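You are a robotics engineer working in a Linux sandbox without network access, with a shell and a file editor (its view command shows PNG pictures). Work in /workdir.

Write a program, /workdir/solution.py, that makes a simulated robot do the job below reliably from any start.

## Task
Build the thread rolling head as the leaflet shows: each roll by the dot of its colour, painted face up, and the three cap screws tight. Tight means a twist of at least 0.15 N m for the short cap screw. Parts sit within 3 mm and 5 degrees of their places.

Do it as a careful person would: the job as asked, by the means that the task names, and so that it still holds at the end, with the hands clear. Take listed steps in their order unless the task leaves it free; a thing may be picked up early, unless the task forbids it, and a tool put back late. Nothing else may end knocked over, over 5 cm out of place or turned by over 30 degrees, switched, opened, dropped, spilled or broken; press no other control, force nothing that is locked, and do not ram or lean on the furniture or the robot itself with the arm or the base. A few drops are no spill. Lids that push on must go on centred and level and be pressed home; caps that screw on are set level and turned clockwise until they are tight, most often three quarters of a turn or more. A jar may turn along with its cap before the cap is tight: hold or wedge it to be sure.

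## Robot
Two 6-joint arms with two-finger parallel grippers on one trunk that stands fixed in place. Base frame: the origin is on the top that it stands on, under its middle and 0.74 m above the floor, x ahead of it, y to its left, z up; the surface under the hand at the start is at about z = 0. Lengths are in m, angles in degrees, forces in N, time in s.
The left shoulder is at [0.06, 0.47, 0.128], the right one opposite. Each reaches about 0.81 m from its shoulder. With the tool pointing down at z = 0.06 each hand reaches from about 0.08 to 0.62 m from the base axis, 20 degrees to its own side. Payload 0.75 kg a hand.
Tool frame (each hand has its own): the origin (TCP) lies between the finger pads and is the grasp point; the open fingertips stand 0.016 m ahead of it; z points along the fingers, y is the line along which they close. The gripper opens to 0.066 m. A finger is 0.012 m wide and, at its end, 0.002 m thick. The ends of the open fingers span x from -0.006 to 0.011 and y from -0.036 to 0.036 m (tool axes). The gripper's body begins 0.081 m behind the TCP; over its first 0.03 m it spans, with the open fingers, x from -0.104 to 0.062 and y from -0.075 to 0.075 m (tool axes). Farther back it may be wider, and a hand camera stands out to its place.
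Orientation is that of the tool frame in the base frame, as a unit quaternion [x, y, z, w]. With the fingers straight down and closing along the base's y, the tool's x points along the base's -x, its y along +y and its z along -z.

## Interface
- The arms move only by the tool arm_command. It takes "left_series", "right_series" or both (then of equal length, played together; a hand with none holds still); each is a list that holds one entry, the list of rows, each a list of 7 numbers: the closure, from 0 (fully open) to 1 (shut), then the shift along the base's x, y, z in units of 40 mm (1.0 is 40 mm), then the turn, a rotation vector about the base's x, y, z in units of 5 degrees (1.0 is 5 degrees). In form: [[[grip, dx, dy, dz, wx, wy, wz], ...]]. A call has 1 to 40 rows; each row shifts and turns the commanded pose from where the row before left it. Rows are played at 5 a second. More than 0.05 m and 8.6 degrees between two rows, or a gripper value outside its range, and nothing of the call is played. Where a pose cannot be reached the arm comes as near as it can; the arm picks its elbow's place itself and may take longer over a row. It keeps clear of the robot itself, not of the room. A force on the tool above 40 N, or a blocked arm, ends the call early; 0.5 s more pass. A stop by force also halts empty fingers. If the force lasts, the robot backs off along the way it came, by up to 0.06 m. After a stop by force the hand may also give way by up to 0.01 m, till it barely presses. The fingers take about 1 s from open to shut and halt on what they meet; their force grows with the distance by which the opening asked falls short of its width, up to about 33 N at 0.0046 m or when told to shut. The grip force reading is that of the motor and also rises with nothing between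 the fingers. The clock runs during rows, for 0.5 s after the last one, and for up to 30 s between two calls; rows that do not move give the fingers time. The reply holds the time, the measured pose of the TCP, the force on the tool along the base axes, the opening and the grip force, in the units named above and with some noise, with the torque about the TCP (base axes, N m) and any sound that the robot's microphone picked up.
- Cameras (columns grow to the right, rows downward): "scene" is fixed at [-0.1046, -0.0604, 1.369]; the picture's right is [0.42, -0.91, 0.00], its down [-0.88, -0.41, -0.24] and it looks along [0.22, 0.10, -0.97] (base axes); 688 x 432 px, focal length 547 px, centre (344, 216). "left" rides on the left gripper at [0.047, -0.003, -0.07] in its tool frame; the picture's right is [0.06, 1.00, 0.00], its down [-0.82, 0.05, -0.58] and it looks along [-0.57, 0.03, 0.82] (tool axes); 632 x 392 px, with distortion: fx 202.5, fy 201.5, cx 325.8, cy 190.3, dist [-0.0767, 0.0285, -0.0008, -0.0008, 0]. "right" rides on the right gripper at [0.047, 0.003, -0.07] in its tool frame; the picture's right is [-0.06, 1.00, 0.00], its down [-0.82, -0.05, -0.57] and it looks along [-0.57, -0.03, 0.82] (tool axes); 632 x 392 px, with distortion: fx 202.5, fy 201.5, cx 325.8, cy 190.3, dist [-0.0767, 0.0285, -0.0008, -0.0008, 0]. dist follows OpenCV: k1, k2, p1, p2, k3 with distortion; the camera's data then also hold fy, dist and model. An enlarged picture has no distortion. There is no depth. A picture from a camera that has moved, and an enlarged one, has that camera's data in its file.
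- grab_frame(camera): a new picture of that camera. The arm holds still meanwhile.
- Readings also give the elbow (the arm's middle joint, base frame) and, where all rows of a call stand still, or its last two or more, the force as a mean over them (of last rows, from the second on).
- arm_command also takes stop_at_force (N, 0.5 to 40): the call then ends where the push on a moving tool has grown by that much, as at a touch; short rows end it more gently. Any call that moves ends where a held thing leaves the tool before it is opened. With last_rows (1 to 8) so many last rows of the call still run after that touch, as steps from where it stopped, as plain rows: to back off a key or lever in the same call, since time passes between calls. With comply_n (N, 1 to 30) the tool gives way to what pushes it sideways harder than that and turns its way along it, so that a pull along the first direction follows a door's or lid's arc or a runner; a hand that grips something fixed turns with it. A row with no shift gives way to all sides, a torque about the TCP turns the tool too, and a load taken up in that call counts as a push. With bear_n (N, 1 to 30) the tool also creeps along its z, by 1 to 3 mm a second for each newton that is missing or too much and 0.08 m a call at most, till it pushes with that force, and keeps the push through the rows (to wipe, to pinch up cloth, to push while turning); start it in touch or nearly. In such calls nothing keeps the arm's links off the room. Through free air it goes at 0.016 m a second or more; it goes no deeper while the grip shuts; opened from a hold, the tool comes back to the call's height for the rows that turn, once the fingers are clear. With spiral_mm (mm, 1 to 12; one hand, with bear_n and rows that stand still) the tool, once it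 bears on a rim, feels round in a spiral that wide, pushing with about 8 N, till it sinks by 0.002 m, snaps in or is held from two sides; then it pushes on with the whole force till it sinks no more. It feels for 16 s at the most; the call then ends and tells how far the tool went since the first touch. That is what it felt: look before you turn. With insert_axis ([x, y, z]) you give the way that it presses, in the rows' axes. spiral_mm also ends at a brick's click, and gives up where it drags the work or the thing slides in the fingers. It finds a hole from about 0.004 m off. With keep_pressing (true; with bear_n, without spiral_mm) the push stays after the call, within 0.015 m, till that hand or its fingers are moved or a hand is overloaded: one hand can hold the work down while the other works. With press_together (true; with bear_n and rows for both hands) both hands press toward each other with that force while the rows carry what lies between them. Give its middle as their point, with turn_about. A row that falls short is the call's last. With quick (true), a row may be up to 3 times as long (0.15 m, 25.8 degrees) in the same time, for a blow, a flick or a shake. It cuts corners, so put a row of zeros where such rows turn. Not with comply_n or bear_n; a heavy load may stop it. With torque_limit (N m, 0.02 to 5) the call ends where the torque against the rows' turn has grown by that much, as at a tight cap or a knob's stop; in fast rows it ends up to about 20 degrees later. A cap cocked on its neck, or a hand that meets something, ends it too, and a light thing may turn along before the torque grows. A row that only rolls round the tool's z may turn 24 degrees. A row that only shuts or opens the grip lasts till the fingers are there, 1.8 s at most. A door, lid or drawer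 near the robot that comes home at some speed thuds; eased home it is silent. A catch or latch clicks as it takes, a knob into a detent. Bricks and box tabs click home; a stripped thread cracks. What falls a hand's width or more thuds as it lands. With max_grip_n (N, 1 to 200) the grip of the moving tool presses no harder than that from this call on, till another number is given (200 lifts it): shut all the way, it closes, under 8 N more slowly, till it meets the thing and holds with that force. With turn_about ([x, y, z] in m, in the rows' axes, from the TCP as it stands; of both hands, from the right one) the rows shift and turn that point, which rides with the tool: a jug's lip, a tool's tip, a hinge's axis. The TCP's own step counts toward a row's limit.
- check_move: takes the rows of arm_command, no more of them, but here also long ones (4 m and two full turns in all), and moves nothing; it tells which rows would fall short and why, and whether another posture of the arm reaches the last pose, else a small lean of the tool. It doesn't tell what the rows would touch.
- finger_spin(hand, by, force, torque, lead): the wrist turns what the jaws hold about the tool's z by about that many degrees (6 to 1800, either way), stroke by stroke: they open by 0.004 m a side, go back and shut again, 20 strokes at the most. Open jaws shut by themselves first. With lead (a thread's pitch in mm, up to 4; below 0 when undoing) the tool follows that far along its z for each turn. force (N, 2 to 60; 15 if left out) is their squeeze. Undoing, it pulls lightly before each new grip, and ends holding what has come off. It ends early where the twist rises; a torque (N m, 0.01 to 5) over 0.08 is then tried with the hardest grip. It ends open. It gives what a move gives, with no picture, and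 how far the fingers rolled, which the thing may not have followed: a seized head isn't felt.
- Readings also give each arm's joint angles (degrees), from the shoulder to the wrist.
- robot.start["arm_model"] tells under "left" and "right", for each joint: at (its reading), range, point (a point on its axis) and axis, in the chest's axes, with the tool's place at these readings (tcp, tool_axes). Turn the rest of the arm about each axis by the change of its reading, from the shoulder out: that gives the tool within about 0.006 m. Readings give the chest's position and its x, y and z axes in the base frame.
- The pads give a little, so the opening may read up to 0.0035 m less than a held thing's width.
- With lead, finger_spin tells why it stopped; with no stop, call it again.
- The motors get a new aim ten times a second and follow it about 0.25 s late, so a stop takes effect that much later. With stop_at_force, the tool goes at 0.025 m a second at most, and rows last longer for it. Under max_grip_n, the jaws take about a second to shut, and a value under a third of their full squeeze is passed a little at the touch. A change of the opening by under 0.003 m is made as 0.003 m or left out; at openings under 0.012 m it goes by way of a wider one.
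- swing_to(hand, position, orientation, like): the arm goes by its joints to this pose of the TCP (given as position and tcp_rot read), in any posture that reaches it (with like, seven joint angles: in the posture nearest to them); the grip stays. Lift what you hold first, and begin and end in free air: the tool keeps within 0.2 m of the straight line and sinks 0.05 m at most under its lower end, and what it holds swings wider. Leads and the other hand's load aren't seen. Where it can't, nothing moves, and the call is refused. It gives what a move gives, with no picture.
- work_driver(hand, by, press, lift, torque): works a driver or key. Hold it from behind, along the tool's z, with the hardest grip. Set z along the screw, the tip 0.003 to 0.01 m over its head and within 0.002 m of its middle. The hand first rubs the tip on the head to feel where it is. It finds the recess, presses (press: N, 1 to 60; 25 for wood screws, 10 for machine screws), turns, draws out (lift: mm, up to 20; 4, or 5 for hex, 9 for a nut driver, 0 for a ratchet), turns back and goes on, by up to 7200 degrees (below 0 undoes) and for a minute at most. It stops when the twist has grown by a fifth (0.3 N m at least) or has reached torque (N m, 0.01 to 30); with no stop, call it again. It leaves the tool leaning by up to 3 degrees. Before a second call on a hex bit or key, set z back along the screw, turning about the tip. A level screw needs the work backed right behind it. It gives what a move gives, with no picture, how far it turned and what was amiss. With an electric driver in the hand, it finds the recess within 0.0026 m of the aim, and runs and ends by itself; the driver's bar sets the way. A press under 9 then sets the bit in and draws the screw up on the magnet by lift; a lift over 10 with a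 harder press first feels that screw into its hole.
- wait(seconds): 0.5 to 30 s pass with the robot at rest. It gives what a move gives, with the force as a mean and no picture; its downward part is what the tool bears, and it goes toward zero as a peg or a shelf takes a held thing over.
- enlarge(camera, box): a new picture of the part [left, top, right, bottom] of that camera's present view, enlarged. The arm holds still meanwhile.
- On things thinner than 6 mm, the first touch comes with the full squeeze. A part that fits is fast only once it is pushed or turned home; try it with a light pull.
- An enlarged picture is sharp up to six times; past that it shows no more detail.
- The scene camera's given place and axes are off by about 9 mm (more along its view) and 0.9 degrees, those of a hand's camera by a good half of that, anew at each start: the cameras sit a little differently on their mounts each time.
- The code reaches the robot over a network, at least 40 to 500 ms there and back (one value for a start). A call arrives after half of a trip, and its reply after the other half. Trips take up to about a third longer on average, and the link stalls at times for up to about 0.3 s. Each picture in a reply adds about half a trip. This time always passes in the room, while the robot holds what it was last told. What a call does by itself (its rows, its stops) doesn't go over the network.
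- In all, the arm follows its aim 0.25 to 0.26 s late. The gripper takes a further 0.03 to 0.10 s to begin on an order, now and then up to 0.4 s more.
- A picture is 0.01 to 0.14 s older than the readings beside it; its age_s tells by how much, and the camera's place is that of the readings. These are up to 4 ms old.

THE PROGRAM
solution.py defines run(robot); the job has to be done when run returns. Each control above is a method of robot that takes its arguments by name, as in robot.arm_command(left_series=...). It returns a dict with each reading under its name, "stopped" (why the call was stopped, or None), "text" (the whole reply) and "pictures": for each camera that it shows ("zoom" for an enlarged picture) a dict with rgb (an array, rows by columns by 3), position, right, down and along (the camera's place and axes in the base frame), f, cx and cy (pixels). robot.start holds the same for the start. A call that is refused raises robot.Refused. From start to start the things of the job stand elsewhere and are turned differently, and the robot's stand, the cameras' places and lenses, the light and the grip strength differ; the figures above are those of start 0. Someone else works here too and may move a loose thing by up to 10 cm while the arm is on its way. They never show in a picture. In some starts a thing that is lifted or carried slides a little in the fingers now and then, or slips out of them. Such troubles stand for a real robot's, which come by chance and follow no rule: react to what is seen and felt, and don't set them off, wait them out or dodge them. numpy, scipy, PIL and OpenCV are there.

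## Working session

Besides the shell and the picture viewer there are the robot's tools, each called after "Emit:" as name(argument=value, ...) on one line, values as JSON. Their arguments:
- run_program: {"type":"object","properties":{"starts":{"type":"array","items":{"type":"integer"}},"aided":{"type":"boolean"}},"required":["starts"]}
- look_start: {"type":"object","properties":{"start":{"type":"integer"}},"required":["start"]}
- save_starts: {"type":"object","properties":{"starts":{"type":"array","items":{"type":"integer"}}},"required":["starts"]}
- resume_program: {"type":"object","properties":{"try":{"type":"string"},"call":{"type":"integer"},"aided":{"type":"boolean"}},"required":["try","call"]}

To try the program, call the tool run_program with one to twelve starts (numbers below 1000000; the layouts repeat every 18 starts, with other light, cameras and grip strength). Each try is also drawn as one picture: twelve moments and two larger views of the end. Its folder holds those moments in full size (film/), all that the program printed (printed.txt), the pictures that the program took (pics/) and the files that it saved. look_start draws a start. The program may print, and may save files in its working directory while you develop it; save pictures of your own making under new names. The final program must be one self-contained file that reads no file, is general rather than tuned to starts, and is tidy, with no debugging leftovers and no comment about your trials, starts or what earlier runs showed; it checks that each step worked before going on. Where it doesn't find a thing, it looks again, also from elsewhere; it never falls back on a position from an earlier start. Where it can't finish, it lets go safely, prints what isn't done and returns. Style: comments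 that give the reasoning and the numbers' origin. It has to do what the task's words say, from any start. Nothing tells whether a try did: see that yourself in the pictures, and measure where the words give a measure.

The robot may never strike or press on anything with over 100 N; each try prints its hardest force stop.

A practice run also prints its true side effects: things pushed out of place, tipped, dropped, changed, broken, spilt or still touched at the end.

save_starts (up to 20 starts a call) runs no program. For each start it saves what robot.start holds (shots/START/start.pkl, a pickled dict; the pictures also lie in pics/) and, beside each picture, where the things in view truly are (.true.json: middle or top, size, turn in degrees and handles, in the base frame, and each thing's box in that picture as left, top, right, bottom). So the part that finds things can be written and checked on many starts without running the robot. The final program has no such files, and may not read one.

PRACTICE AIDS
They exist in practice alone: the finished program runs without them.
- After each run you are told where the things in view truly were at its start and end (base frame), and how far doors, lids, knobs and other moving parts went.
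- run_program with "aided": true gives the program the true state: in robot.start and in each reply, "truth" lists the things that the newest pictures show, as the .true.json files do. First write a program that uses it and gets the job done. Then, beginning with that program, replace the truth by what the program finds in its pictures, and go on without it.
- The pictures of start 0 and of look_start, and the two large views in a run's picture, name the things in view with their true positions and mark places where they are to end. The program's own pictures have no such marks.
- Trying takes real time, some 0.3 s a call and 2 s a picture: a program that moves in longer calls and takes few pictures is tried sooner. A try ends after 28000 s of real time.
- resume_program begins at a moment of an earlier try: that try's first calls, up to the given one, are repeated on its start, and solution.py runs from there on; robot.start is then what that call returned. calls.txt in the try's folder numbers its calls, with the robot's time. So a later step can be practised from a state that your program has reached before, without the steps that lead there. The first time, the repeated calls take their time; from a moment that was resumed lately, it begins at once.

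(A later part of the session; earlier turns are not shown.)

```bash
cd /workdir && cat src/p0_head.py src/p1_arm.py
```

```text
import cv2
import numpy as np
from scipy.optimize import least_squares
from scipy.spatial import ConvexHull
from scipy.spatial.transform import Rotation

# Lengths are in m and angles in rad throughout; MM and DEG only make numbers readable.
MM = 0.001
DEG = np.pi / 180
EX, EY, EZ = np.eye(3)


class Trouble(Exception):
    """A step did not work; the caller may look again and repeat it."""


# ---------------------------------------------------------------- small geometry

def unit(v):
    v = np.asarray(v, float)
    return v / np.maximum(np.linalg.norm(v, axis=-1, keepdims=True), 1e-12)


def length(v):
    return np.linalg.norm(v, axis=-1)


def wrap(a):
    return (a + np.pi) % (2 * np.pi) - np.pi


def turn(v):
    """Rotation matrix of a rotation vector."""
    return Rotation.from_rotvec(v).as_matrix()


def rotvec(R):
    return Rotation.from_matrix(R).as_rotvec()


def about(axis, angle):
    """Rotation matrices about one axis, for an angle or an array of angles."""
    return turn(np.multiply.outer(np.ravel(angle), axis)).reshape(np.shape(angle) + (3, 3))


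def heading(a):
    """Level unit vectors at the given angles from the base's x."""
    return np.stack([np.cos(a), np.sin(a), np.zeros_like(a)], -1)


def angle_between(a, b):
    return np.arccos(np.clip(np.sum(unit(a) * unit(b), -1), -1, 1))


def frame_along(z):
    """Some right-handed frame whose third column is z."""
    z = unit(z)
    x = unit(np.cross(EY if abs(z[1]) < 0.9 else EX, z))
    return np.stack([x, np.cross(z, x), z], -1)


class Pose:
    """A rigid placement: position p and rotation matrix R."""

    def __init__(self, p=(0, 0, 0), R=None):
        self.p = np.array(p, float)
        self.R = np.eye(3) if R is None else np.array(R, float)

    def __mul__(self, other):
        return Pose(self(other.p), self.R @ other.R)

    def __call__(self, points):
        return np.asarray(points) @ self.R.T + self.p

    def inverse(self):
        return Pose(-self.p @ self.R, self.R.T)

    def shifted(self, d):
        return Pose(self.p + d, self.R)

    def nudged(self, x):
        """Shifted by x[:3] and turned in place by x[3:], both along its own axes."""
        return self * Pose(x[:3], turn(x[3:]))

    def toward(self, other, t):
        return Pose(self.p + t * (other.p - self.p), turn(t * rotvec(other.R @ self.R.T)) @ self.R)

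    @property
    def axis(self):
        return self.R[:, 2]

    @property
    def yaw(self):
        return np.arctan2(self.R[1, 0], self.R[0, 0])


def flat(x, y, z=0.0, yaw=0.0):
    """A level pose."""
    return Pose((x, y, z), about(EZ, yaw))


def pointing(yaw, lean=0.0):
    """Tool rotation that points down with its -x side toward yaw, then leans its fingers toward
    that side by lean."""
    return about(EZ, yaw) @ about(EY, np.pi - np.asarray(lean))


class Solid:
    """A convex body, given by its corners; used for what hides what and what would touch what."""

    def __init__(self, corners, planes=None):
        self.corners = np.asarray(corners, float)
        if planes is None:
            planes = np.unique(ConvexHull(self.corners).equations.round(7), axis=0)
        self.planes = planes

    def at(self, pose):
        normals = self.planes[:, :3] @ pose.R.T
        return Solid(pose(self.corners), np.c_[normals, self.planes[:, 3] - normals @ pose.p])

    def gap(self, points):
        """A lower bound of the points' distances from the solid, negative inside."""
        return (points @ self.planes[:, :3].T + self.planes[:, 3]).max(-1)

    def hides(self, eye, points, grow=0.0):
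        """Which of the lines of sight from eye to the points pass through the solid."""
        outside = self.planes[:, :3] @ eye + self.planes[:, 3] - grow
        rate = (points - eye) @ self.planes[:, :3].T
        t = -outside / np.where(np.abs(rate) < 1e-12, 1e-12, rate)
        enter = np.where(rate < 0, t, 0).max(-1)
        leave = np.where(rate >= 0, t, 1).min(-1)
        return enter < np.minimum(leave, 1 - (1.5 * MM + 3 * grow) / length(points - eye))

    def skin(self, spacing=6 * MM):
        """Points all over the surface, about that far apart."""
        points = []
        for a, b, c in self.corners[ConvexHull(self.corners).simplices]:
            n = int(max(length(a - b), length(b - c), length(c - a)) / spacing * 1.5) + 1
            u, v = np.mgrid[:n + 1, :n + 1].reshape(2, -1) / n
            points.append((a + np.outer(u, b - a) + np.outer(v, c - a))[u + v <= 1 + 1e-9])
        points = np.vstack(points)
        return points[np.unique(np.round(points / spacing), axis=0, return_index=True)[1]]


def rim(radius, z, centre=(0, 0), count=12):
    a = np.arange(count) * 2 * np.pi / count
    return radius * heading(a) + (centre[0], centre[1], z)


def drum(radius, z0, z1, centre=(0, 0), count=12):
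    """An upright cylinder, in mm."""
    return Solid(np.vstack([rim(radius, z, centre, count) for z in (z0, z1)]) * MM)


def brick(xs, ys, zs):
    """A box between pairs of coordinates, in mm."""
    return Solid(np.array([(x, y, z) for x in xs for y in ys for z in zs]) * MM)


# ---------------------------------------------------------------- the arms

# The upper arm is cranked, 0.06 m aside on 0.30 m, so it leads the shoulder's reading by this.
CRANK = np.arctan2(0.06, 0.30)
# Joint ranges of robot.start["arm_model"] less a reserve. The elbow also stays off the stretched
# arm (11 degrees) and the wrist off its singular straight position.
JOINT_LOW = np.array([-170, -95, 25, -150, 15, -170]) * DEG
JOINT_HIGH = np.array([170, 66, 170, 150, 122, 170]) * DEG
# The robot keeps an arm from turning more than 77 degrees toward its trunk.
WAIST_INWARD = 75.5 * DEG
# How far a joint's aim must lead it before friction lets it slide (measured by slow reversals).
SLACK = np.array([0.21, 0.75, 0.36, 0.25, 0.28, 0.27]) * DEG
FULL_OPENING = 66 * MM
TIP = 16 * MM                       # the fingertips stand this far ahead of the TCP


class Arm:
    """One arm: its kinematics, their calibration, and moves that allow for joint friction.

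    Poses that go in and out are true poses. The readings are motor angles; `offset` and `sag`
    turn them into true joint angles, and `mount` is the camera's true pose on the tool.
    """

    def __init__(self, robot, name):
        self.robot, self.name = robot, name
        start = robot.start
        model = start["arm_model"][name]
        points = np.array(model["point"])
        self.shoulder = points[1] + start["chest position"]
        self.links = length(np.diff([points[1], points[3], points[5], model["tcp"]], axis=0))
        # The left arm is the right one mirrored: waist and both rolls count the other way.
        way = np.sign(model["axis"][0][2])
        self.signs = np.array([way, 1, 1, way, 1, way])
        self.offset, self.sag = np.zeros(6), np.zeros(6)
        self.read(start)
        self.read_mount = self.nominal(self.q).inverse() * camera_pose(start["pictures"][name])
        self.mount = self.read_mount
        self.aim = self.q.copy()
        self.slack = SLACK.copy()
        self.closure = 0.0
        self.held = None
        self.cast = None                # its camera's colour shift
        self.calibrated = False

    # ---- kinematics

    def chain(self, q):
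        """Elbow, wrist, TCP, tool rotation and joint axes for joint angles q (..., 6)."""
        q = np.asarray(q)
        waist = about(EZ, q[..., 0])
        fore = waist @ about(EY, q[..., 1] + q[..., 2])
        rolled = fore @ about(EZ, q[..., 3])
        R = rolled @ about(EY, q[..., 4]) @ about(EZ, q[..., 5])
        elbow = self.shoulder + self.links[0] * (waist @ about(EY, q[..., 1] + CRANK))[..., 2]
        wrist = elbow + self.links[1] * fore[..., 2]
        axes = np.stack([waist[..., 2], waist[..., 1], waist[..., 1], fore[..., 2],
                         rolled[..., 1], R[..., 2]], -2)
        return elbow, wrist, wrist + self.links[2] * R[..., 2], R, axes

    def nominal(self, q):
        return Pose(*self.chain(q)[2:4])

    def inverse(self, p, R):
        """Joint angles for TCP poses (..., 3) and (..., 3, 3), elbow up; NaN beyond the reach."""
        upper, fore, tool = self.links
        w = p - tool * R[..., 2] - self.shoulder
        span = length(w)
        waist = np.arctan2(w[..., 1], w[..., 0])
        slope = np.arctan2(length(w[..., :2]), w[..., 2])
        far = span >= upper + fore
        span = np.clip(span, 0.02, upper + fore - 1e-9)
        shoulder = slope - np.arccos((upper**2 + span**2 - fore**2) / (2 * upper * span)) - CRANK
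        forearm = slope + np.arccos((fore**2 + span**2 - upper**2) / (2 * fore * span))
        M = np.swapaxes(about(EZ, waist) @ about(EY, forearm), -1, -2) @ R
        q = np.stack([waist, shoulder, forearm - shoulder, np.arctan2(M[..., 1, 2], M[..., 0, 2]),
                      np.arccos(np.clip(M[..., 2, 2], -1, 1)),
                      np.arctan2(M[..., 2, 1], -M[..., 2, 0])], -1)
        return np.where(far[..., None], np.nan, q)

    def weight_moments(self, q):
        """Moment of the arm's own weight about each joint, in rough kg m; the joints sag by it."""
        elbow, wrist, tcp, R, axes = self.chain(q)
        hand = tcp - 0.115 * R[..., 2] - 0.015 * R[..., 0]
        masses = ((0.8, (self.shoulder + elbow) / 2, 1), (0.8, (elbow + wrist) / 2, 2), (0.9, hand, 5))
        pivots = (self.shoulder, self.shoulder, elbow, wrist, wrist, wrist)
        arms = np.stack([sum(m * (c - pivot) for m, c, last in masses if j <= last)
                         for j, pivot in enumerate(pivots)], -2)
        return np.sum(np.cross(arms, -EZ) * axes, -1)

    def true_angles(self, q):
        return q + self.offset + self.sag * self.weight_moments(q)

    def true(self, q):
        return self.nominal(self.true_angles(q))

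    def solve(self, p, R):
        """The readings at which the tool truly has these poses; NaN where it cannot."""
        q = self.inverse(p, R)
        q = 2 * q - self.true_angles(np.nan_to_num(q) - self.offset) - self.offset
        fine = np.all((q > JOINT_LOW) & (q < JOINT_HIGH), -1) & (q[..., 0] * self.signs[0] < WAIST_INWARD)
        return np.where(fine[..., None], q, np.nan)

    def reaches(self, pose):
        return not np.isnan(self.solve(pose.p, pose.R)[0])

    @property
    def pose(self):
        return self.true(self.q)

    # ---- readings

    def read(self, reply):
        """Take joint angles from a reply. Their own reading is rounded to 0.1 degree (0.9 mm at
        the tool), so they are refined with the TCP and the elbow, which read to 0.1 mm."""
        get = lambda key: np.array(reply[f"{self.name}_{key}"], float)
        q = get("joint angles")[[0, 1, 3, 4, 5, 6]] * DEG * self.signs
        elbow, wrist, tcp, R, axes = self.chain(q)
        pivots = np.array([self.shoulder, self.shoulder, elbow, wrist, wrist, wrist])
        at_elbow = np.cross(axes, elbow - pivots) * (np.arange(6) < 2)[:, None]
        A = np.vstack([np.cross(axes, tcp - pivots).T / (0.08 * MM), at_elbow.T / (0.15 * MM),
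                       axes.T / (0.06 * DEG), np.eye(6) / (0.04 * DEG)])
        b = np.r_[(get("position") - tcp) / (0.08 * MM), (get("elbow") - elbow) / (0.15 * MM),
                  rotvec(Rotation.from_quat(get("tcp_rot")).as_matrix() @ R.T) / (0.06 * DEG),
                  np.zeros(6)]
        self.q = q + np.linalg.lstsq(A, b, rcond=None)[0]
        self.opening = float(get("gripper_width"))
        self.force = get("ft_force")
        self.reply = reply

    def angles_of(self, picture):
        """The readings at the moment of a picture; the arm creeps a little after a move."""
        tool = camera_pose(picture) * self.read_mount.inverse()
        q = self.inverse(tool.p, tool.R)
        q = self.q + wrap(q - self.q)
        return q if np.all(np.abs(q - self.q) < 3 * DEG) else self.q

    # ---- moves

    def play(self, path, touching=False, pause=0, **options):
        """Lead the joints through the readings in path, one row each.

        A joint sticks until its aim leads it by its slack, so each aim is put that far ahead in
        the joint's direction of travel. In free air, what a joint then ends up off is taken for
        a shift of its aim; in touch it is the work that holds the joint back.
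        """
        rows, at, aim = [], self.q.copy(), self.aim.copy()
        for q in list(path) + [None] * pause:
            new = aim
            if q is not None:
                moving = np.abs(q - at) > 0.03 * DEG
                new = np.where(moving, q + np.sign(q - at) * self.slack, aim)
                at = np.where(moving, q, at)
            a, b = self.nominal(aim), self.nominal(new)
            shift, spin = (b.p - a.p) / 0.04, rotvec(b.R @ a.R.T) / (5 * DEG)
            rolls_only = length(shift) < 1e-3 and length(np.cross(spin, a.axis)) < 1e-3
            parts = int(max(length(shift) / 1.24, length(spin) / (4.7 if rolls_only else 1.7))) + 1
            rows += [[float(self.closure), *(shift / parts).tolist(), *(spin / parts).tolist()]] * parts
            aim = new
        moved = np.abs(at - self.q) > 0
        upset = None
        for i in range(0, len(rows), 40):
            reply = self.robot.arm_command(**{self.name + "_series": [rows[i:i + 40]]}, **options)
            upset = reply["stopped"] or ("out of reach" if "out of reach" in reply["text"] else None)
            if upset:
                break
        self.read(reply)
        self.robot.note('play', self.name, at=at, aim=aim, q=self.q, moved=moved, touching=touching, upset=upset)  #DBG
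        if upset:                   # the robot has put its aim back to where the arm is
            self.aim = self.q.copy()
        else:
            self.aim = aim if touching else aim + np.where(moved, 0.8 * (self.q - at), 0)
        return upset

    def between(self, a, b, step=35 * MM):
        """Rows from readings a to b along a straight line in joint space, easing in and out."""
        ts = np.linspace(0, 1, 9)[:, None]
        _, _, p, R, _ = self.chain(a + ts * (b - a))
        far = length(np.diff(p, axis=0)).max() * 8
        spin = length(rotvec(R[1:] @ np.swapaxes(R[:-1], 1, 2))).max() * 8
        count = int(max(far / step, spin / (7.6 * DEG))) + 1
        pace = np.ones(count) if count < 3 else np.r_[0.5, np.ones(count - 1), 0.5]
        return list(a + (np.cumsum(pace) / pace.sum())[:, None] * (b - a))

    def line(self, goal, step=25 * MM, start=None):
        """Rows along a straight line of the tool to the pose goal."""
        start = start or self.pose
        count = int(max(length(goal.p - start.p) / step, length(rotvec(goal.R @ start.R.T)) / (7 * DEG))) + 1
        poses = [start.toward(goal, (k + 1) / count) for k in range(count)]
        path = self.solve(np.array([x.p for x in poses]), np.array([x.R for x in poses]))
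        if np.isnan(path).any():
            raise Trouble("a pose is out of reach")
        return list(path)


def camera_pose(picture):
    """A picture's given camera pose, with x right, y down and z along the view."""
    U, _, V = np.linalg.svd(np.array([picture["right"], picture["down"], picture["along"]]).T)
    return Pose(picture["position"], U @ V)
```

```bash
cd /workdir && cat src/p2_vision.py src/p3_shapes.py dev.py viz.py a6.py m_cal.py build.sh
```

```text
# ---------------------------------------------------------------- pictures

# Colours are handled as logarithms: brightness, red over green and blue over green. Exposure and
# colour cast then only add constants, which the green mat of the bench gives away.
MAT = np.array([0.0, -0.42, -0.20])         # the mat's own colour in neutral light
ANY, BRIGHTER, DARKER = np.zeros(3), np.array([1.0, 0, 0]), np.array([-1.0, 0, 0])


def log_colours(rgb):
    v = np.log(cv2.GaussianBlur(rgb.astype(np.float32), (0, 0), 0.9) + 8)
    return np.dstack([v.mean(2), v[..., 0] - v[..., 1], v[..., 2] - v[..., 1]])


class Shot:
    """An enlarged picture of a hand camera, and the true pose that it was taken from."""

    def __init__(self, picture, arm, q, opening):
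        self.arm, self.q = arm, q
        self.f, self.centre = picture["f"], np.array([picture["cx"], picture["cy"]]) - 0.5
        self.colours = log_colours(np.asarray(picture["rgb"]))
        self.size = np.array(self.colours.shape[1::-1])
        self.opening = opening
        self.rgb = picture["rgb"]; self.file = picture.get("file")  #DBG
        self.balance()
        self.locate()

    def balance(self):
        """Shift the colours so that the mat gets its own; keep the last shift if little is seen."""
        sample = self.colours[::4, ::4].reshape(-1, 3)
        known = self.arm.cast
        c = sample - (0 if known is None else known)
        wide = 0.22 if known is None else 0.10
        mat = (np.abs(c[:, 1] - MAT[1]) < wide) & (np.abs(c[:, 2] - MAT[2]) < wide) & (sample[:, 0] > 3.9)
        if mat.mean() > 0.1:
            shift = np.median(sample[mat], 0) - MAT
            self.arm.cast = shift if known is None else np.r_[shift[0], 0.8 * known[1:] + 0.2 * shift[1:]]
        self.colours -= np.float32([4.8, 0, 0] if self.arm.cast is None else self.arm.cast)

    def locate(self):
        self.tool = self.arm.true(self.q)
        self.camera = self.tool * self.arm.mount
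        self.fingers = [s.at(self.tool) for s in fingers(self.opening)]

    def project(self, points):
        v = (np.asarray(points) - self.camera.p) @ self.camera.R
        return v[..., :2] / np.maximum(v[..., 2:], 1e-3) * self.f + self.centre

    def rays(self, pixels):
        v = (np.asarray(pixels, float) - self.centre) / self.f
        return unit(np.concatenate([v, np.ones_like(v[..., :1])], -1) @ self.camera.R.T)

    def on_level(self, pixels, z):
        """Where the pixels' lines of sight meet the level z."""
        rays = self.rays(pixels)
        return self.camera.p + rays * (z - self.camera.p[2]) / np.minimum(rays[..., 2:], -0.05)

    def scale(self, point):
        """Pixels per metre at a point."""
        return self.f / max((point - self.camera.p) @ self.camera.axis, 0.02)

    def sample(self, pixels, image=None):
        pixels = np.atleast_3d(np.float32(pixels))
        return cv2.remap(self.colours if image is None else image, pixels[..., 0], pixels[..., 1],
                         cv2.INTER_LINEAR, borderMode=cv2.BORDER_REPLICATE)

    def colour_at(self, points):
        return self.sample(self.project(points)[None])[0]

    def sees(self, points, solids=(), hand=2 * MM):
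        """Which points are in the picture, and hidden neither by the fingers nor by the solids."""
        pixels = self.project(points)
        seen = np.all((pixels > 3) & (pixels < self.size - 4), -1)
        for solid in self.fingers if hand is not None else ():
            seen &= ~solid.hides(self.camera.p, points, hand)
        for solid in solids:
            seen &= ~solid.hides(self.camera.p, points, 0.3 * MM)
        return seen

    def free_of_fingers(self):
        mask = np.ones(self.size[::-1], np.uint8)
        for solid in self.fingers:
            front = solid.corners[:8]
            cv2.fillConvexPoly(mask, cv2.convexHull(np.clip(self.project(front), -9000, 9000).astype(np.int32)), 0)
        margin = int(self.scale(self.tool.p) * (1.5 if self.arm.calibrated else 12) * MM) + 1
        return cv2.distanceTransform(mask, cv2.DIST_L2, 3) > margin

    def mask(self, paint):
        light, red, blue = np.moveaxis(self.colours, 2, 0)
        return is_paint(paint, light, red, blue) & self.free_of_fingers()

    def blobs(self, mask, z, least, most):
        """Connected patches of a mask, as they would lie on the level z, if their area (mm^2) fits."""
        count, labels, stats, _ = cv2.connectedComponentsWithStats(mask.astype(np.uint8))
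        found = []
        for i in np.flatnonzero(stats[1:, 4] >= 12) + 1:
            x, y, w, h, _ = stats[i]
            pixels = np.argwhere(labels[y:y + h, x:x + w] == i)[:, ::-1] + (x, y)
            points = self.on_level(pixels, z)
            depth = (points - self.camera.p) @ self.camera.axis
            areas = depth**3 / self.f**2 / max(self.camera.p[2] - z, 0.01) / MM**2
            if least <= areas.sum() <= most:
                found.append(Blob(points, areas, pixels))
        return found


class Blob:
    def __init__(self, points, areas, pixels):
        self.points, self.pixels, self.area = points, pixels, areas.sum()
        self.centre = areas @ points / self.area
        spread, axes = np.linalg.eigh(np.cov(points[:, :2].T, aweights=areas))
        self.width, self.length = np.sqrt(12 * np.maximum(spread, 0))   # of a rectangle that wide
        self.yaw = np.arctan2(axes[1, 1], axes[0, 1])


def is_paint(paint, light, red, blue):
    """The colour classes, with brightness counted from the mat's."""
    if paint == "red":
        return (red > 0.5) & (red - blue > 0.5) & (blue > -0.5) & (light > -0.9)
    if paint == "yellow":
        return (blue < -0.55) & (red > -0.03) & (red < 0.55) & (light > -0.7)
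    if paint == "blue":
        return (blue > 0.27) & (blue - red > 0.55) & (light > -0.8)
    if paint == "grey":
        return (np.abs(red) < 0.2) & (blue > -0.17) & (blue < 0.22) & (light > -0.75)
    if paint == "black":
        return light < -0.85
    return (np.abs(red - MAT[1]) < 0.17) & (np.abs(blue - MAT[2]) < 0.14) & (light > -0.7)


# ---------------------------------------------------------------- fitting shapes to edges
# An outline is an array of edge points, each of four rows: place, tangent, outward direction and
# the change of colour to expect on the way out (zero: any).

def circle(radius, z, centre=(0, 0), change=ANY, count=24):
    """A level circle, in mm."""
    a = (np.arange(count) + 0.5) * 2 * np.pi / count
    out = heading(a)
    return np.stack([(radius * out + (centre[0], centre[1], z)) * MM, heading(a + np.pi / 2), out,
                     np.broadcast_to(change, out.shape)], 1)


def stretch(a, b, out, change=ANY, count=8):
    """A straight edge, in mm."""
    a, b = np.array(a, float), np.array(b, float)
    places = (a + ((np.arange(count) + 0.5) / count)[:, None] * (b - a)) * MM
    return np.stack(np.broadcast_arrays(places, unit(b - a), unit(out), change), 1)


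def polygon(corners, z, change=ANY, spacing=4.0):
    """A level polygon with its corners counter-clockwise, in mm."""
    corners = np.c_[corners, np.full(len(corners), z)]
    return np.vstack([stretch(a, b, np.cross(b - a, EZ), change, int(length(b - a) / spacing) + 1)
                      for a, b in zip(corners, np.roll(corners, -1, 0))])


def flanks(radius, z0, z1, eye, change=ANY, count=8):
    """The two edges that a cylinder about z (in mm) shows to an eye (in m)."""
    half = np.arccos(min(radius * MM / max(length(eye[:2]), 1e-6), 1))
    sides = heading(np.arctan2(eye[1], eye[0]) + np.array([half, -half]))
    return np.vstack([stretch(radius * s + z0 * EZ, radius * s + z1 * EZ, s, change, count) for s in sides])


class Fit:
    """A fitted pose. `support` is the share of the visible outline that lies on a real edge,
    `seen` the share of the outline that is visible at all."""

    def __init__(self, pose, support, seen):
        self.pose, self.support, self.seen = pose, support, seen


def trace(shot, pose, outline):
    """An outline's pixels and their outward normals."""
    points = pose(outline[:, 0])
    pixels = shot.project(points)
    along, out = (shot.project(points + 1e-4 * outline[:, k] @ pose.R.T) - pixels for k in (1, 2))
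    normals = unit(along[:, ::-1] * (1, -1))
    return pixels, normals * np.where(np.sum(normals * out, 1) < 0, -1, 1)[:, None]


def steepness(shot, pixels, normals, changes, offsets):
    """How fast the colour changes as expected, per pixel, at offsets along the normals."""
    line = pixels[:, None] + offsets[:, None] * normals[:, None]
    change = (shot.sample(line + normals[:, None]) - shot.sample(line - normals[:, None])) / 2
    return np.where(changes.any(1)[:, None], np.einsum("ijk,ik->ij", change, changes), length(change))


EDGE = 0.022        # a change per pixel that stands well clear of the pictures' grain


def best_shift(shot, pose, outline, reach):
    """The pose shifted across the line of sight, by up to reach, to where most edges agree."""
    pixels, normals = trace(shot, pose, outline)
    scale = shot.scale(pose(outline[:, 0].mean(0)))
    step = max(1.5, reach * scale / 16)
    grid = np.arange(-reach * scale, reach * scale + step / 2, step)
    shifts = np.stack(np.meshgrid(grid, grid), -1).reshape(-1, 2)
    blurred = cv2.GaussianBlur(shot.colours, (0, 0), step / 2)
    places = pixels + shifts[:, None]
    change = shot.sample(places + normals * step, blurred) - shot.sample(places - normals * step, blurred)
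    changes = outline[:, 3]
    strength = np.where(changes.any(1), np.sum(change * changes, -1), length(change))
    votes = np.clip(strength, -0.1, 0.3).mean(1) * (1 - 0.1 * length(shifts) / (reach * scale))
    return shifts[np.argmax(votes)]


def fit(shot, pose, shape, sigma, reach=2 * MM, search=0.0, solids=(), hand=2 * MM, prior=None):
    """Move a shape from pose until its outline lies on the picture's edges.

    shape.outline(eye) gives the edges to look for. sigma says how far the pose may stray from
    the prior, along and about its own axes; reach is how far off an edge may be at first, and
    search how far to look for the shape as a whole before that.
    """
    prior, sigma = prior or pose, np.asarray(sigma, float)

    def visible():
        outline = shape.outline(pose.inverse()(shot.camera.p))
        own = [s.at(pose) for s in shape.hiding]
        seen = shot.sees(pose(outline[:, 0]), list(solids) + own, hand)
        return outline[seen], seen.mean()

    def settle(outline, targets, normals, weights, soft):
        """One Gauss-Newton step toward targets along the normals; soft (px) tames outliers."""
        miss = lambda at: np.sum((shot.project(at(outline[:, 0])) - targets) * normals, 1)
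        base = miss(pose)
        J = np.stack([(miss(pose.nudged(1e-5 * e)) - base) / 1e-5 for e in np.eye(6)], 1)
        away = prior.inverse() * pose
        away = np.r_[away.p, rotvec(away.R)]
        x = np.zeros(6)
        for k in range(4):
            w = weights / (1 + ((base + J @ x) / (soft * (2 if k == 0 else 1)))**2) / max(soft, 1)**2
            x = -np.linalg.solve(J.T @ (J * w[:, None]) + np.diag(sigma**-2), J.T @ (w * base) + away / sigma**2)
        return pose.nudged(x)

    outline, seen = visible()
    if len(outline) < 8:
        return Fit(pose, 0.0, seen)
    if search:
        pixels, normals = trace(shot, pose, outline)
        shift = best_shift(shot, pose, outline, search)
        prior = pose = settle(outline, pixels + shift, normals, np.full(len(outline), 1e3), 30)
    scale = shot.scale(pose(outline[:, 0].mean(0)))
    for width in np.geomspace(max(reach * scale, 2.5), max(0.4 * MM * scale, 2.0), 4):
        outline, seen = visible()
        if len(outline) < 8:
            return Fit(pose, 0.0, seen)
        pixels, normals = trace(shot, pose, outline)
        offsets = np.arange(-width, width + 0.25, 0.5)
        steep = steepness(shot, pixels, normals, outline[:, 3], offsets)
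        peak = (steep[:, 1:-1] >= steep[:, :-2]) & (steep[:, 1:-1] >= steep[:, 2:])
        liking = np.sqrt(np.maximum(steep[:, 1:-1], 0)) * peak * np.exp(-0.5 * (offsets[1:-1] / width)**2)
        k, i = np.argmax(liking, 1) + 1, np.arange(len(outline))
        a, b, c = steep[i, k - 1], steep[i, k], steep[i, k + 1]
        offset = offsets[k] + 0.5 * np.clip(0.5 * (a - c) / np.minimum(a - 2 * b + c, -1e-9), -1, 1)
        weights = np.clip(b / EDGE - 0.4, 0, 1) * peak[i, k - 1]
        targets = pixels + offset[:, None] * normals
        pose = settle(outline, targets, normals, weights, width / 3)
    miss = np.abs(np.sum((shot.project(pose(outline[:, 0])) - targets) * normals, 1))
    good = weights * (miss < max(1.0, 0.25 * MM * scale))
    shot.fits = getattr(shot, 'fits', []) + [(shot.project(pose(outline[:, 0])), good)]  #DBG
    return Fit(pose, good.mean(), seen)


# ---------------------------------------------------------------- shapes
# Sizes are in mm, measured on close pictures. Each part's frame has its origin in the middle of
# its underside and z up, as the part sits in the finished head.

def fingers(opening):
    """The two fingers in the tool frame, their first eight corners being the tapered front."""
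    half = opening / MM / 2
    corners = np.array([(x, half + y, z) for z, xs, thick in
                        ((16, (-6, 6), 2), (-50, (-27, 29), 21), (-81, (-22, 22), 22))
                        for x in xs for y in (0, thick)]) * MM
    return [Solid(corners * (1, side, 1)) for side in (1, -1)]


class Shape:
    edges = None        # the outline, where it does not depend on the viewpoint
    hiding = ()         # solids that may hide pieces of the outline

    def outline(self, eye):
        return self.edges


BODY_TOP, POST_TOP = 34.0, 69.2
THIRDS = np.arange(3) * 2 * np.pi / 3
PAINTS = ("red", "yellow", "blue")      # the dots, counter-clockwise from the body's x
DOTS, SEATS, POSTS = (r * heading(THIRDS)[:, :2] for r in (49, 28, -45))


class Body(Shape):
    def __init__(self):
        self.edges = np.vstack(
            [circle(55.8, BODY_TOP, count=72), circle(12.9, BODY_TOP)]
            + [circle(6.0, BODY_TOP, c) for c in DOTS] + [circle(6.08, BODY_TOP, c) for c in SEATS]
            + [circle(r, POST_TOP, c) for c in POSTS for r in (7.5, 4.9)])
        self.hiding = [drum(8, BODY_TOP, POST_TOP - 1, c) for c in POSTS]
"""development helpers: logging wrapper and loaders"""
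import numpy as np, pickle, time, glob, cv2
class Log:
    def __init__(s,robot):
        s.r=robot; s.start=robot.start; s.Refused=robot.Refused; s.log=[('start',{},s.strip(robot.start),None)]; s.tag=None; s.notes=[]; s.now=0; s.truth=robot.start.get('truth')
    def strip(s,r):
        o={k:v for k,v in r.items() if k!='pictures'}
        o['pictures']={c:{k:v for k,v in p.items() if k!='rgb'} for c,p in r.get('pictures',{}).items()}
        return o
    def note(s,*a,**k): s.notes.append((len(s.log)-1,a,pickle.loads(pickle.dumps(plain(k)))))
    def say(s,*a):
        with np.printoptions(precision=1,suppress=True,linewidth=200): print(f'[{len(s.log)-1} {s.now:.0f}s]',*[(round(float(x),2) if isinstance(x,(float,np.floating)) else x) for x in a],flush=True)
    def __getattr__(s,n):
        f=getattr(s.r,n)
        def g(**kw):
            t=time.time(); r=f(**kw); o=s.strip(r); o['real']=time.time()-t; s.now=r.get('time_s',s.now); s.truth=r.get('truth',s.truth)
            s.log.append((n,kw,o,s.tag))
            if len(s.log)%50==0: s.save()
            return r
        return g
    def save(s): pickle.dump((s.log,s.notes),open('log.pkl','wb'))
def plain(x):
    if isinstance(x,dict): return {k:plain(v) for k,v in x.items()}
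    if isinstance(x,(list,tuple)): return [plain(v) for v in x]
    if type(x).__name__=='Pose': return ('Pose',x.p,x.R)
    return x
def load(run,rgb=True):
    lg,notes=pickle.load(open(run+'/log.pkl','rb')); fs=[f for f in glob.glob(run+'/pics/*.png') if not f.split('/')[-1].startswith('000')]
    fs.sort(key=lambda f:int(f.split('/')[-1].split('_')[0]))
    out=[]; k=0; last=lg[0][2]
    for i,(n,kw,r,tag) in enumerate(lg):
        if 'left_position' in r: last=r
        if i and r['pictures']:
            p=dict(list(r['pictures'].values())[0]); p['file']=fs[k]; k+=1
            if rgb: p['rgb']=cv2.imread(p['file'])[:,:,::-1].copy()
            p['cam']=kw['camera']; p['read']=last; p['tag']=tag; p['truth']=r.get('truth'); p['i']=i; out.append(p)
    return lg,notes,out
class Fake:
    def __init__(s,lg): s.start=lg[0][2]
    def note(s,*a,**k): pass
    def say(s,*a):
        with np.printoptions(precision=1,suppress=True,linewidth=200): print(*a)
from lib import *; from dev import *
def shots(run,pick=lambda p:True,cal=None):
    lg,notes,ps=load(run); A={h:Arm(Fake(lg),h) for h in ('left','right')}; out=[]
    for p in ps:
        if p['cam'] not in A or not pick(p): continue
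        a=A[p['cam']]; a.read(p['read']); s=Shot(p,a,a.angles_of(p),a.opening); s.p=p; out.append(s)
    return lg,notes,A,out
def draw(s,gamma=.8):
    im=(255*(s.rgb[:,:,::-1]/255)**gamma).astype('u1').copy()
    for px,g in getattr(s,'fits',[]):
        for (x,y),k in zip(px,g): cv2.circle(im,(int(x*8+.5),int(y*8+.5)),7,(0,255,255) if k>.5 else (0,0,255),-1,cv2.LINE_AA,3)
    return im
def wire(im,s,solid,col=(255,255,0)):
    if ((solid.corners-s.camera.p)@s.camera.axis).min()<.005: return
    cv2.polylines(im,[cv2.convexHull(s.project(solid.corners).astype('i4'))],True,col,1,cv2.LINE_AA)
def sheet(ims,out,cols=3,scale=.7,labels=None):
    ims=[cv2.resize(i,(int(632*scale),int(392*scale)),interpolation=cv2.INTER_AREA) for i in ims]
    for k,i in enumerate(ims):
        if labels: cv2.putText(i,str(labels[k]),(3,13),0,.45,(255,255,255),1,cv2.LINE_AA)
    while len(ims)%cols: ims.append(0*ims[0])
    cv2.imwrite(out,np.vstack([np.hstack(ims[j:j+cols]) for j in range(0,len(ims),cols)]))
def truths(lg):
    T={}
    for n,kw,r,tag in lg[::-1]:
        for t in r.get('truth') or []: T[(t['name'],tuple(np.round(np.array(t['centre'])*200).tolist()))]=t
    o={}
    for (n,_),t in T.items(): o.setdefault(n,[]).append(t)
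    return o
from viz import *
import itertools
np.set_printoptions(precision=2,suppress=True,linewidth=200)
body=Body()
def find_body(shot):
    dots=[[b for b in shot.blobs(shot.mask(p),BODY_TOP*MM,50,200)] for p in PAINTS]; best=None
    for i,j in ((0,1),(1,2),(2,0)):
        for a,b in itertools.product(dots[i],dots[j]):
            d=b.centre-a.centre; m=(DOTS[j]-DOTS[i])*MM
            if abs(length(d)/length(m)-1)>.17: continue
            R=about(EZ,np.arctan2(d[1],d[0])-np.arctan2(m[1],m[0]))
            pose=Pose((a.centre+b.centre)/2-R@np.r_[(DOTS[i]+DOTS[j])/2,BODY_TOP]*MM,R)
            top=pose([0,0,BODY_TOP*MM]); pose=pose.shifted((top-shot.camera.p)*(length(m)/length(d)-1))
            f=fit(shot,pose,body,[.02]*3+[.1]*3,reach=5*MM,hand=8*MM); f=fit(shot,f.pose,body,[.02]*3+[.1]*3,reach=1.5*MM,hand=8*MM)
            if best is None or f.support>best.support: best=f
            if best.support>.6: return best
    return best
D={}
for st in (0,4,6,7):
    lg,notes,A,S=shots(f'runs/006_start{st}',lambda p:p['tag'] in('cal','survey')); o=[]; t=time.time()
    for s in S:
        if s.p['tag']!='cal': continue
        f=find_body(s); o.append(f and round(f.support,2))
        if f and f.support>.5:
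            last=[k for i,a,k in notes if i<s.p['i'] and a[1]==s.arm.name]
            way=np.zeros(6)
            for k0,k1 in zip(last[:-1],last[1:]): d=k1['q']-k0['q']; way=np.where(abs(d)>.3*DEG,np.sign(d),way)
            rel=s.camera.inverse()*f.pose
            D.setdefault((st,s.arm.name),[]).append((s.q,rel.p,rel.R,way,f.support,f.seen))
    print(st,[float(x) if x else x for x in o],time.time()-t,A['left'].cast,A['right'].cast)
    if st==4: sheet([draw(s) for s in S[12:24]],'v/a.png')
pickle.dump(D,open('v/cal2.pkl','wb'))
def zoom(A, P, half, aspect=1.61):
    v=(A.pose*A.mount).inverse()(P); x,y=v[:2]/v[2]; r2=x*x+y*y; k=1-.0767*r2+.0285*r2*r2
    u,w=325.8+202.5*x*k,190.3+201.5*y*k; hh=max(202.5*half/v[2],33)
    return A.robot.enlarge(camera=A.name,box=[int(x) for x in np.clip([u-hh*aspect,w-hh,u+hh*aspect,w+hh],0,[632,392,632,392])])
def go(A,pose):
    q=A.solve(pose.p,pose.R); assert not np.isnan(q[0]),pose.p
    u=A.play(A.between(A.q,q))
    if u: print('upset',u,A.reply['text'][-300:])
def run(robot):
    B=np.array([t['centre'] for t in robot.start['truth'] if 'body' in t['name']][0])
    L,Rr=Arm(robot,'left'),Arm(robot,'right'); rng=np.random.default_rng(int(B[0]*1e3))
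    robot.tag='survey'
    go(Rr,Pose([.25,-.33,.25],pointing(0)))
    for A,ys in ((L,.25),(Rr,-.17)):
        for x in (.40,.26,.13):
            go(A,Pose([x,ys,.26],pointing(0,-8*DEG)))
            for b in ([0,0,316,196],[316,0,632,196]): robot.enlarge(camera=A.name,box=b)
        go(A,Pose([.25,np.sign(ys)*.33,.25],pointing(0)))
    for A,sg in ((L,1),(Rr,-1)):
        robot.tag='cal'; n=0
        while n<(22 if A is L else 14):
            R=pointing(rng.uniform(-2,2)-sg*.8)@turn(rng.normal(0,.45,3)*[1,1,0])
            d=rng.uniform(.17,.35); look=R@unit([-.14,rng.normal(0,.2),1]); pose=Pose(B-d*look-R@A.mount.p,R)
            q=A.solve(pose.p,R)
            if np.isnan(q[0]) or pose.p[0]>.38 or pose.p[0]<.15 or abs(q[3])>1.2 or q[4]<.5: continue
            _,w,p,Rs,_=A.chain(A.q+np.linspace(0,1,12)[:,None]*(q-A.q))
            pts=p[:,None]+np.array([[0,0,.016],[-.104,0,-.08],[.06,.075,-.08],[.06,-.075,-.08],[0,0,-.2]])@np.swapaxes(Rs,1,2)
            if pts[...,2].min()<.135 or pts[...,0].max()>.5 or pts[...,0].min()<.07: continue
            go(A,pose); n+=1
            if n%3==0:
                for k in range(3): A.play(A.line(pose)) 
                for k in range(2): A.play(A.line(pose.shifted([0,0,-.005*(k+1)])))
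                A.play(A.line(pose.shifted(rng.normal(0,.003,3))))
            zoom(A,B,.08)
        go(A,Pose([.25,sg*.33,.25],pointing(0)))
        robot.tag='fingers'; robot.enlarge(camera=A.name,box=[200,80,450,235]); robot.enlarge(camera=A.name,box=[0,0,632,392])
    robot.tag='hand'
    go(L,Pose([.28,.14,.2],pointing(-1.0)))
    go(Rr,Pose([.25,-.12,.25],pointing(80*DEG,62*DEG)))
    for a in (0,-90,-135):
        go(L,Pose([.28,.14,.2],pointing(a*DEG))); zoom(Rr,L.pose([0,0,-.08]),.13)
    L.closure=.8; L.play([],pause=3); zoom(Rr,L.pose([0,0,-.04]),.07)
#!/bin/bash
# build.sh MAIN  -> dev solution.py ; lib.py always holds the parts without main
cat src/p*.py > lib.py
{ cat lib.py; cat $1; cat <<'E'


_run = run
def run(robot):
    import sys; sys.path.insert(0, '/workdir')
    from dev import Log
    robot = Log(robot)
    try: _run(robot)
    finally: robot.save()
E
} > solution.py; python3 -c "import solution"
```

```bash
cd /workdir && sed -i 's/PAINTS = ("red", "yellow", "blue")/PAINTS = ("red", "blue", "yellow")/' src/p3_shapes.py && cat src/p*.py > lib.py && time python3 a6.py
```

```text
0 [0.64, 0.72, 0.61, 0.64, 0.67, 0.62, 0.61, 0.65, 0.92, 0.93, 0.86, 0.8, 0.8, 0.7, 0.87, 0.69, 0.62, 0.64, 0.89, 0.79, 0.85, 0.64, 0.71, 0.63, 0.75, 0.72, 0.72, 0.69, 0.7, 0.67, 0.75, 0.74, 0.94, 0.67, 0.76, 0.72] 0.6521520614624023 [ 4.77  0.13 -0.01] [4.74 0.02 0.03]
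4 [0.72, 0.54, 0.58, 0.6, 0.55, 0.57, 0.35, 0.56, 0.59, 0.58, 0.76, 0.74, 0.56, 0.62, 0.6, 0.64, 0.57, 0.55, 0.74, 0.9, 0.36, 0.56, None, 0.75, 0.87, 0.76, 0.76, 0.77, 0.72, 0.89, 0.82, 0.79, 0.73, 0.84, 0.78, 0.76] 0.9451892375946045 [4.74 0.07 0.04] [4.8  0.08 0.05]
6 [0.86, 0.8, 0.9, 0.91, 0.82, 0.84, 0.91, 0.86, 0.94, 0.89, 0.91, 0.81, 0.89, 0.97, 0.76, 0.82, 0.93, 0.75, 0.89, 0.88, 0.86, 0.85, 0.83, 0.86, 0.89, 0.84, 0.98, None, 0.96, 0.9, 0.91, 0.83, 0.77, 0.79, 0.79, 0.85] 0.636448860168457 [4.61 0.03 0.07] [4.57 0.06 0.05]
7 [0.91, 0.82, 0.91, 0.78, 0.83, 0.71, 0.94, 0.98, 0.82, 0.91, 0.94, 0.76, 0.73, 0.78, 0.83, 0.84, 0.91, 0.98, 0.85, 0.76, 0.84, 0.97, None, 0.73, None, None, 0.7, None, 0.72, 0.75, 0.72, 0.67, 0.71, 0.7, 0.83, 0.71] 0.6200082302093506 [4.62 0.05 0.05] [4.72 0.05 0.06]
real	0m6.039s
user	0m6.106s
sys	0m0.343s
```

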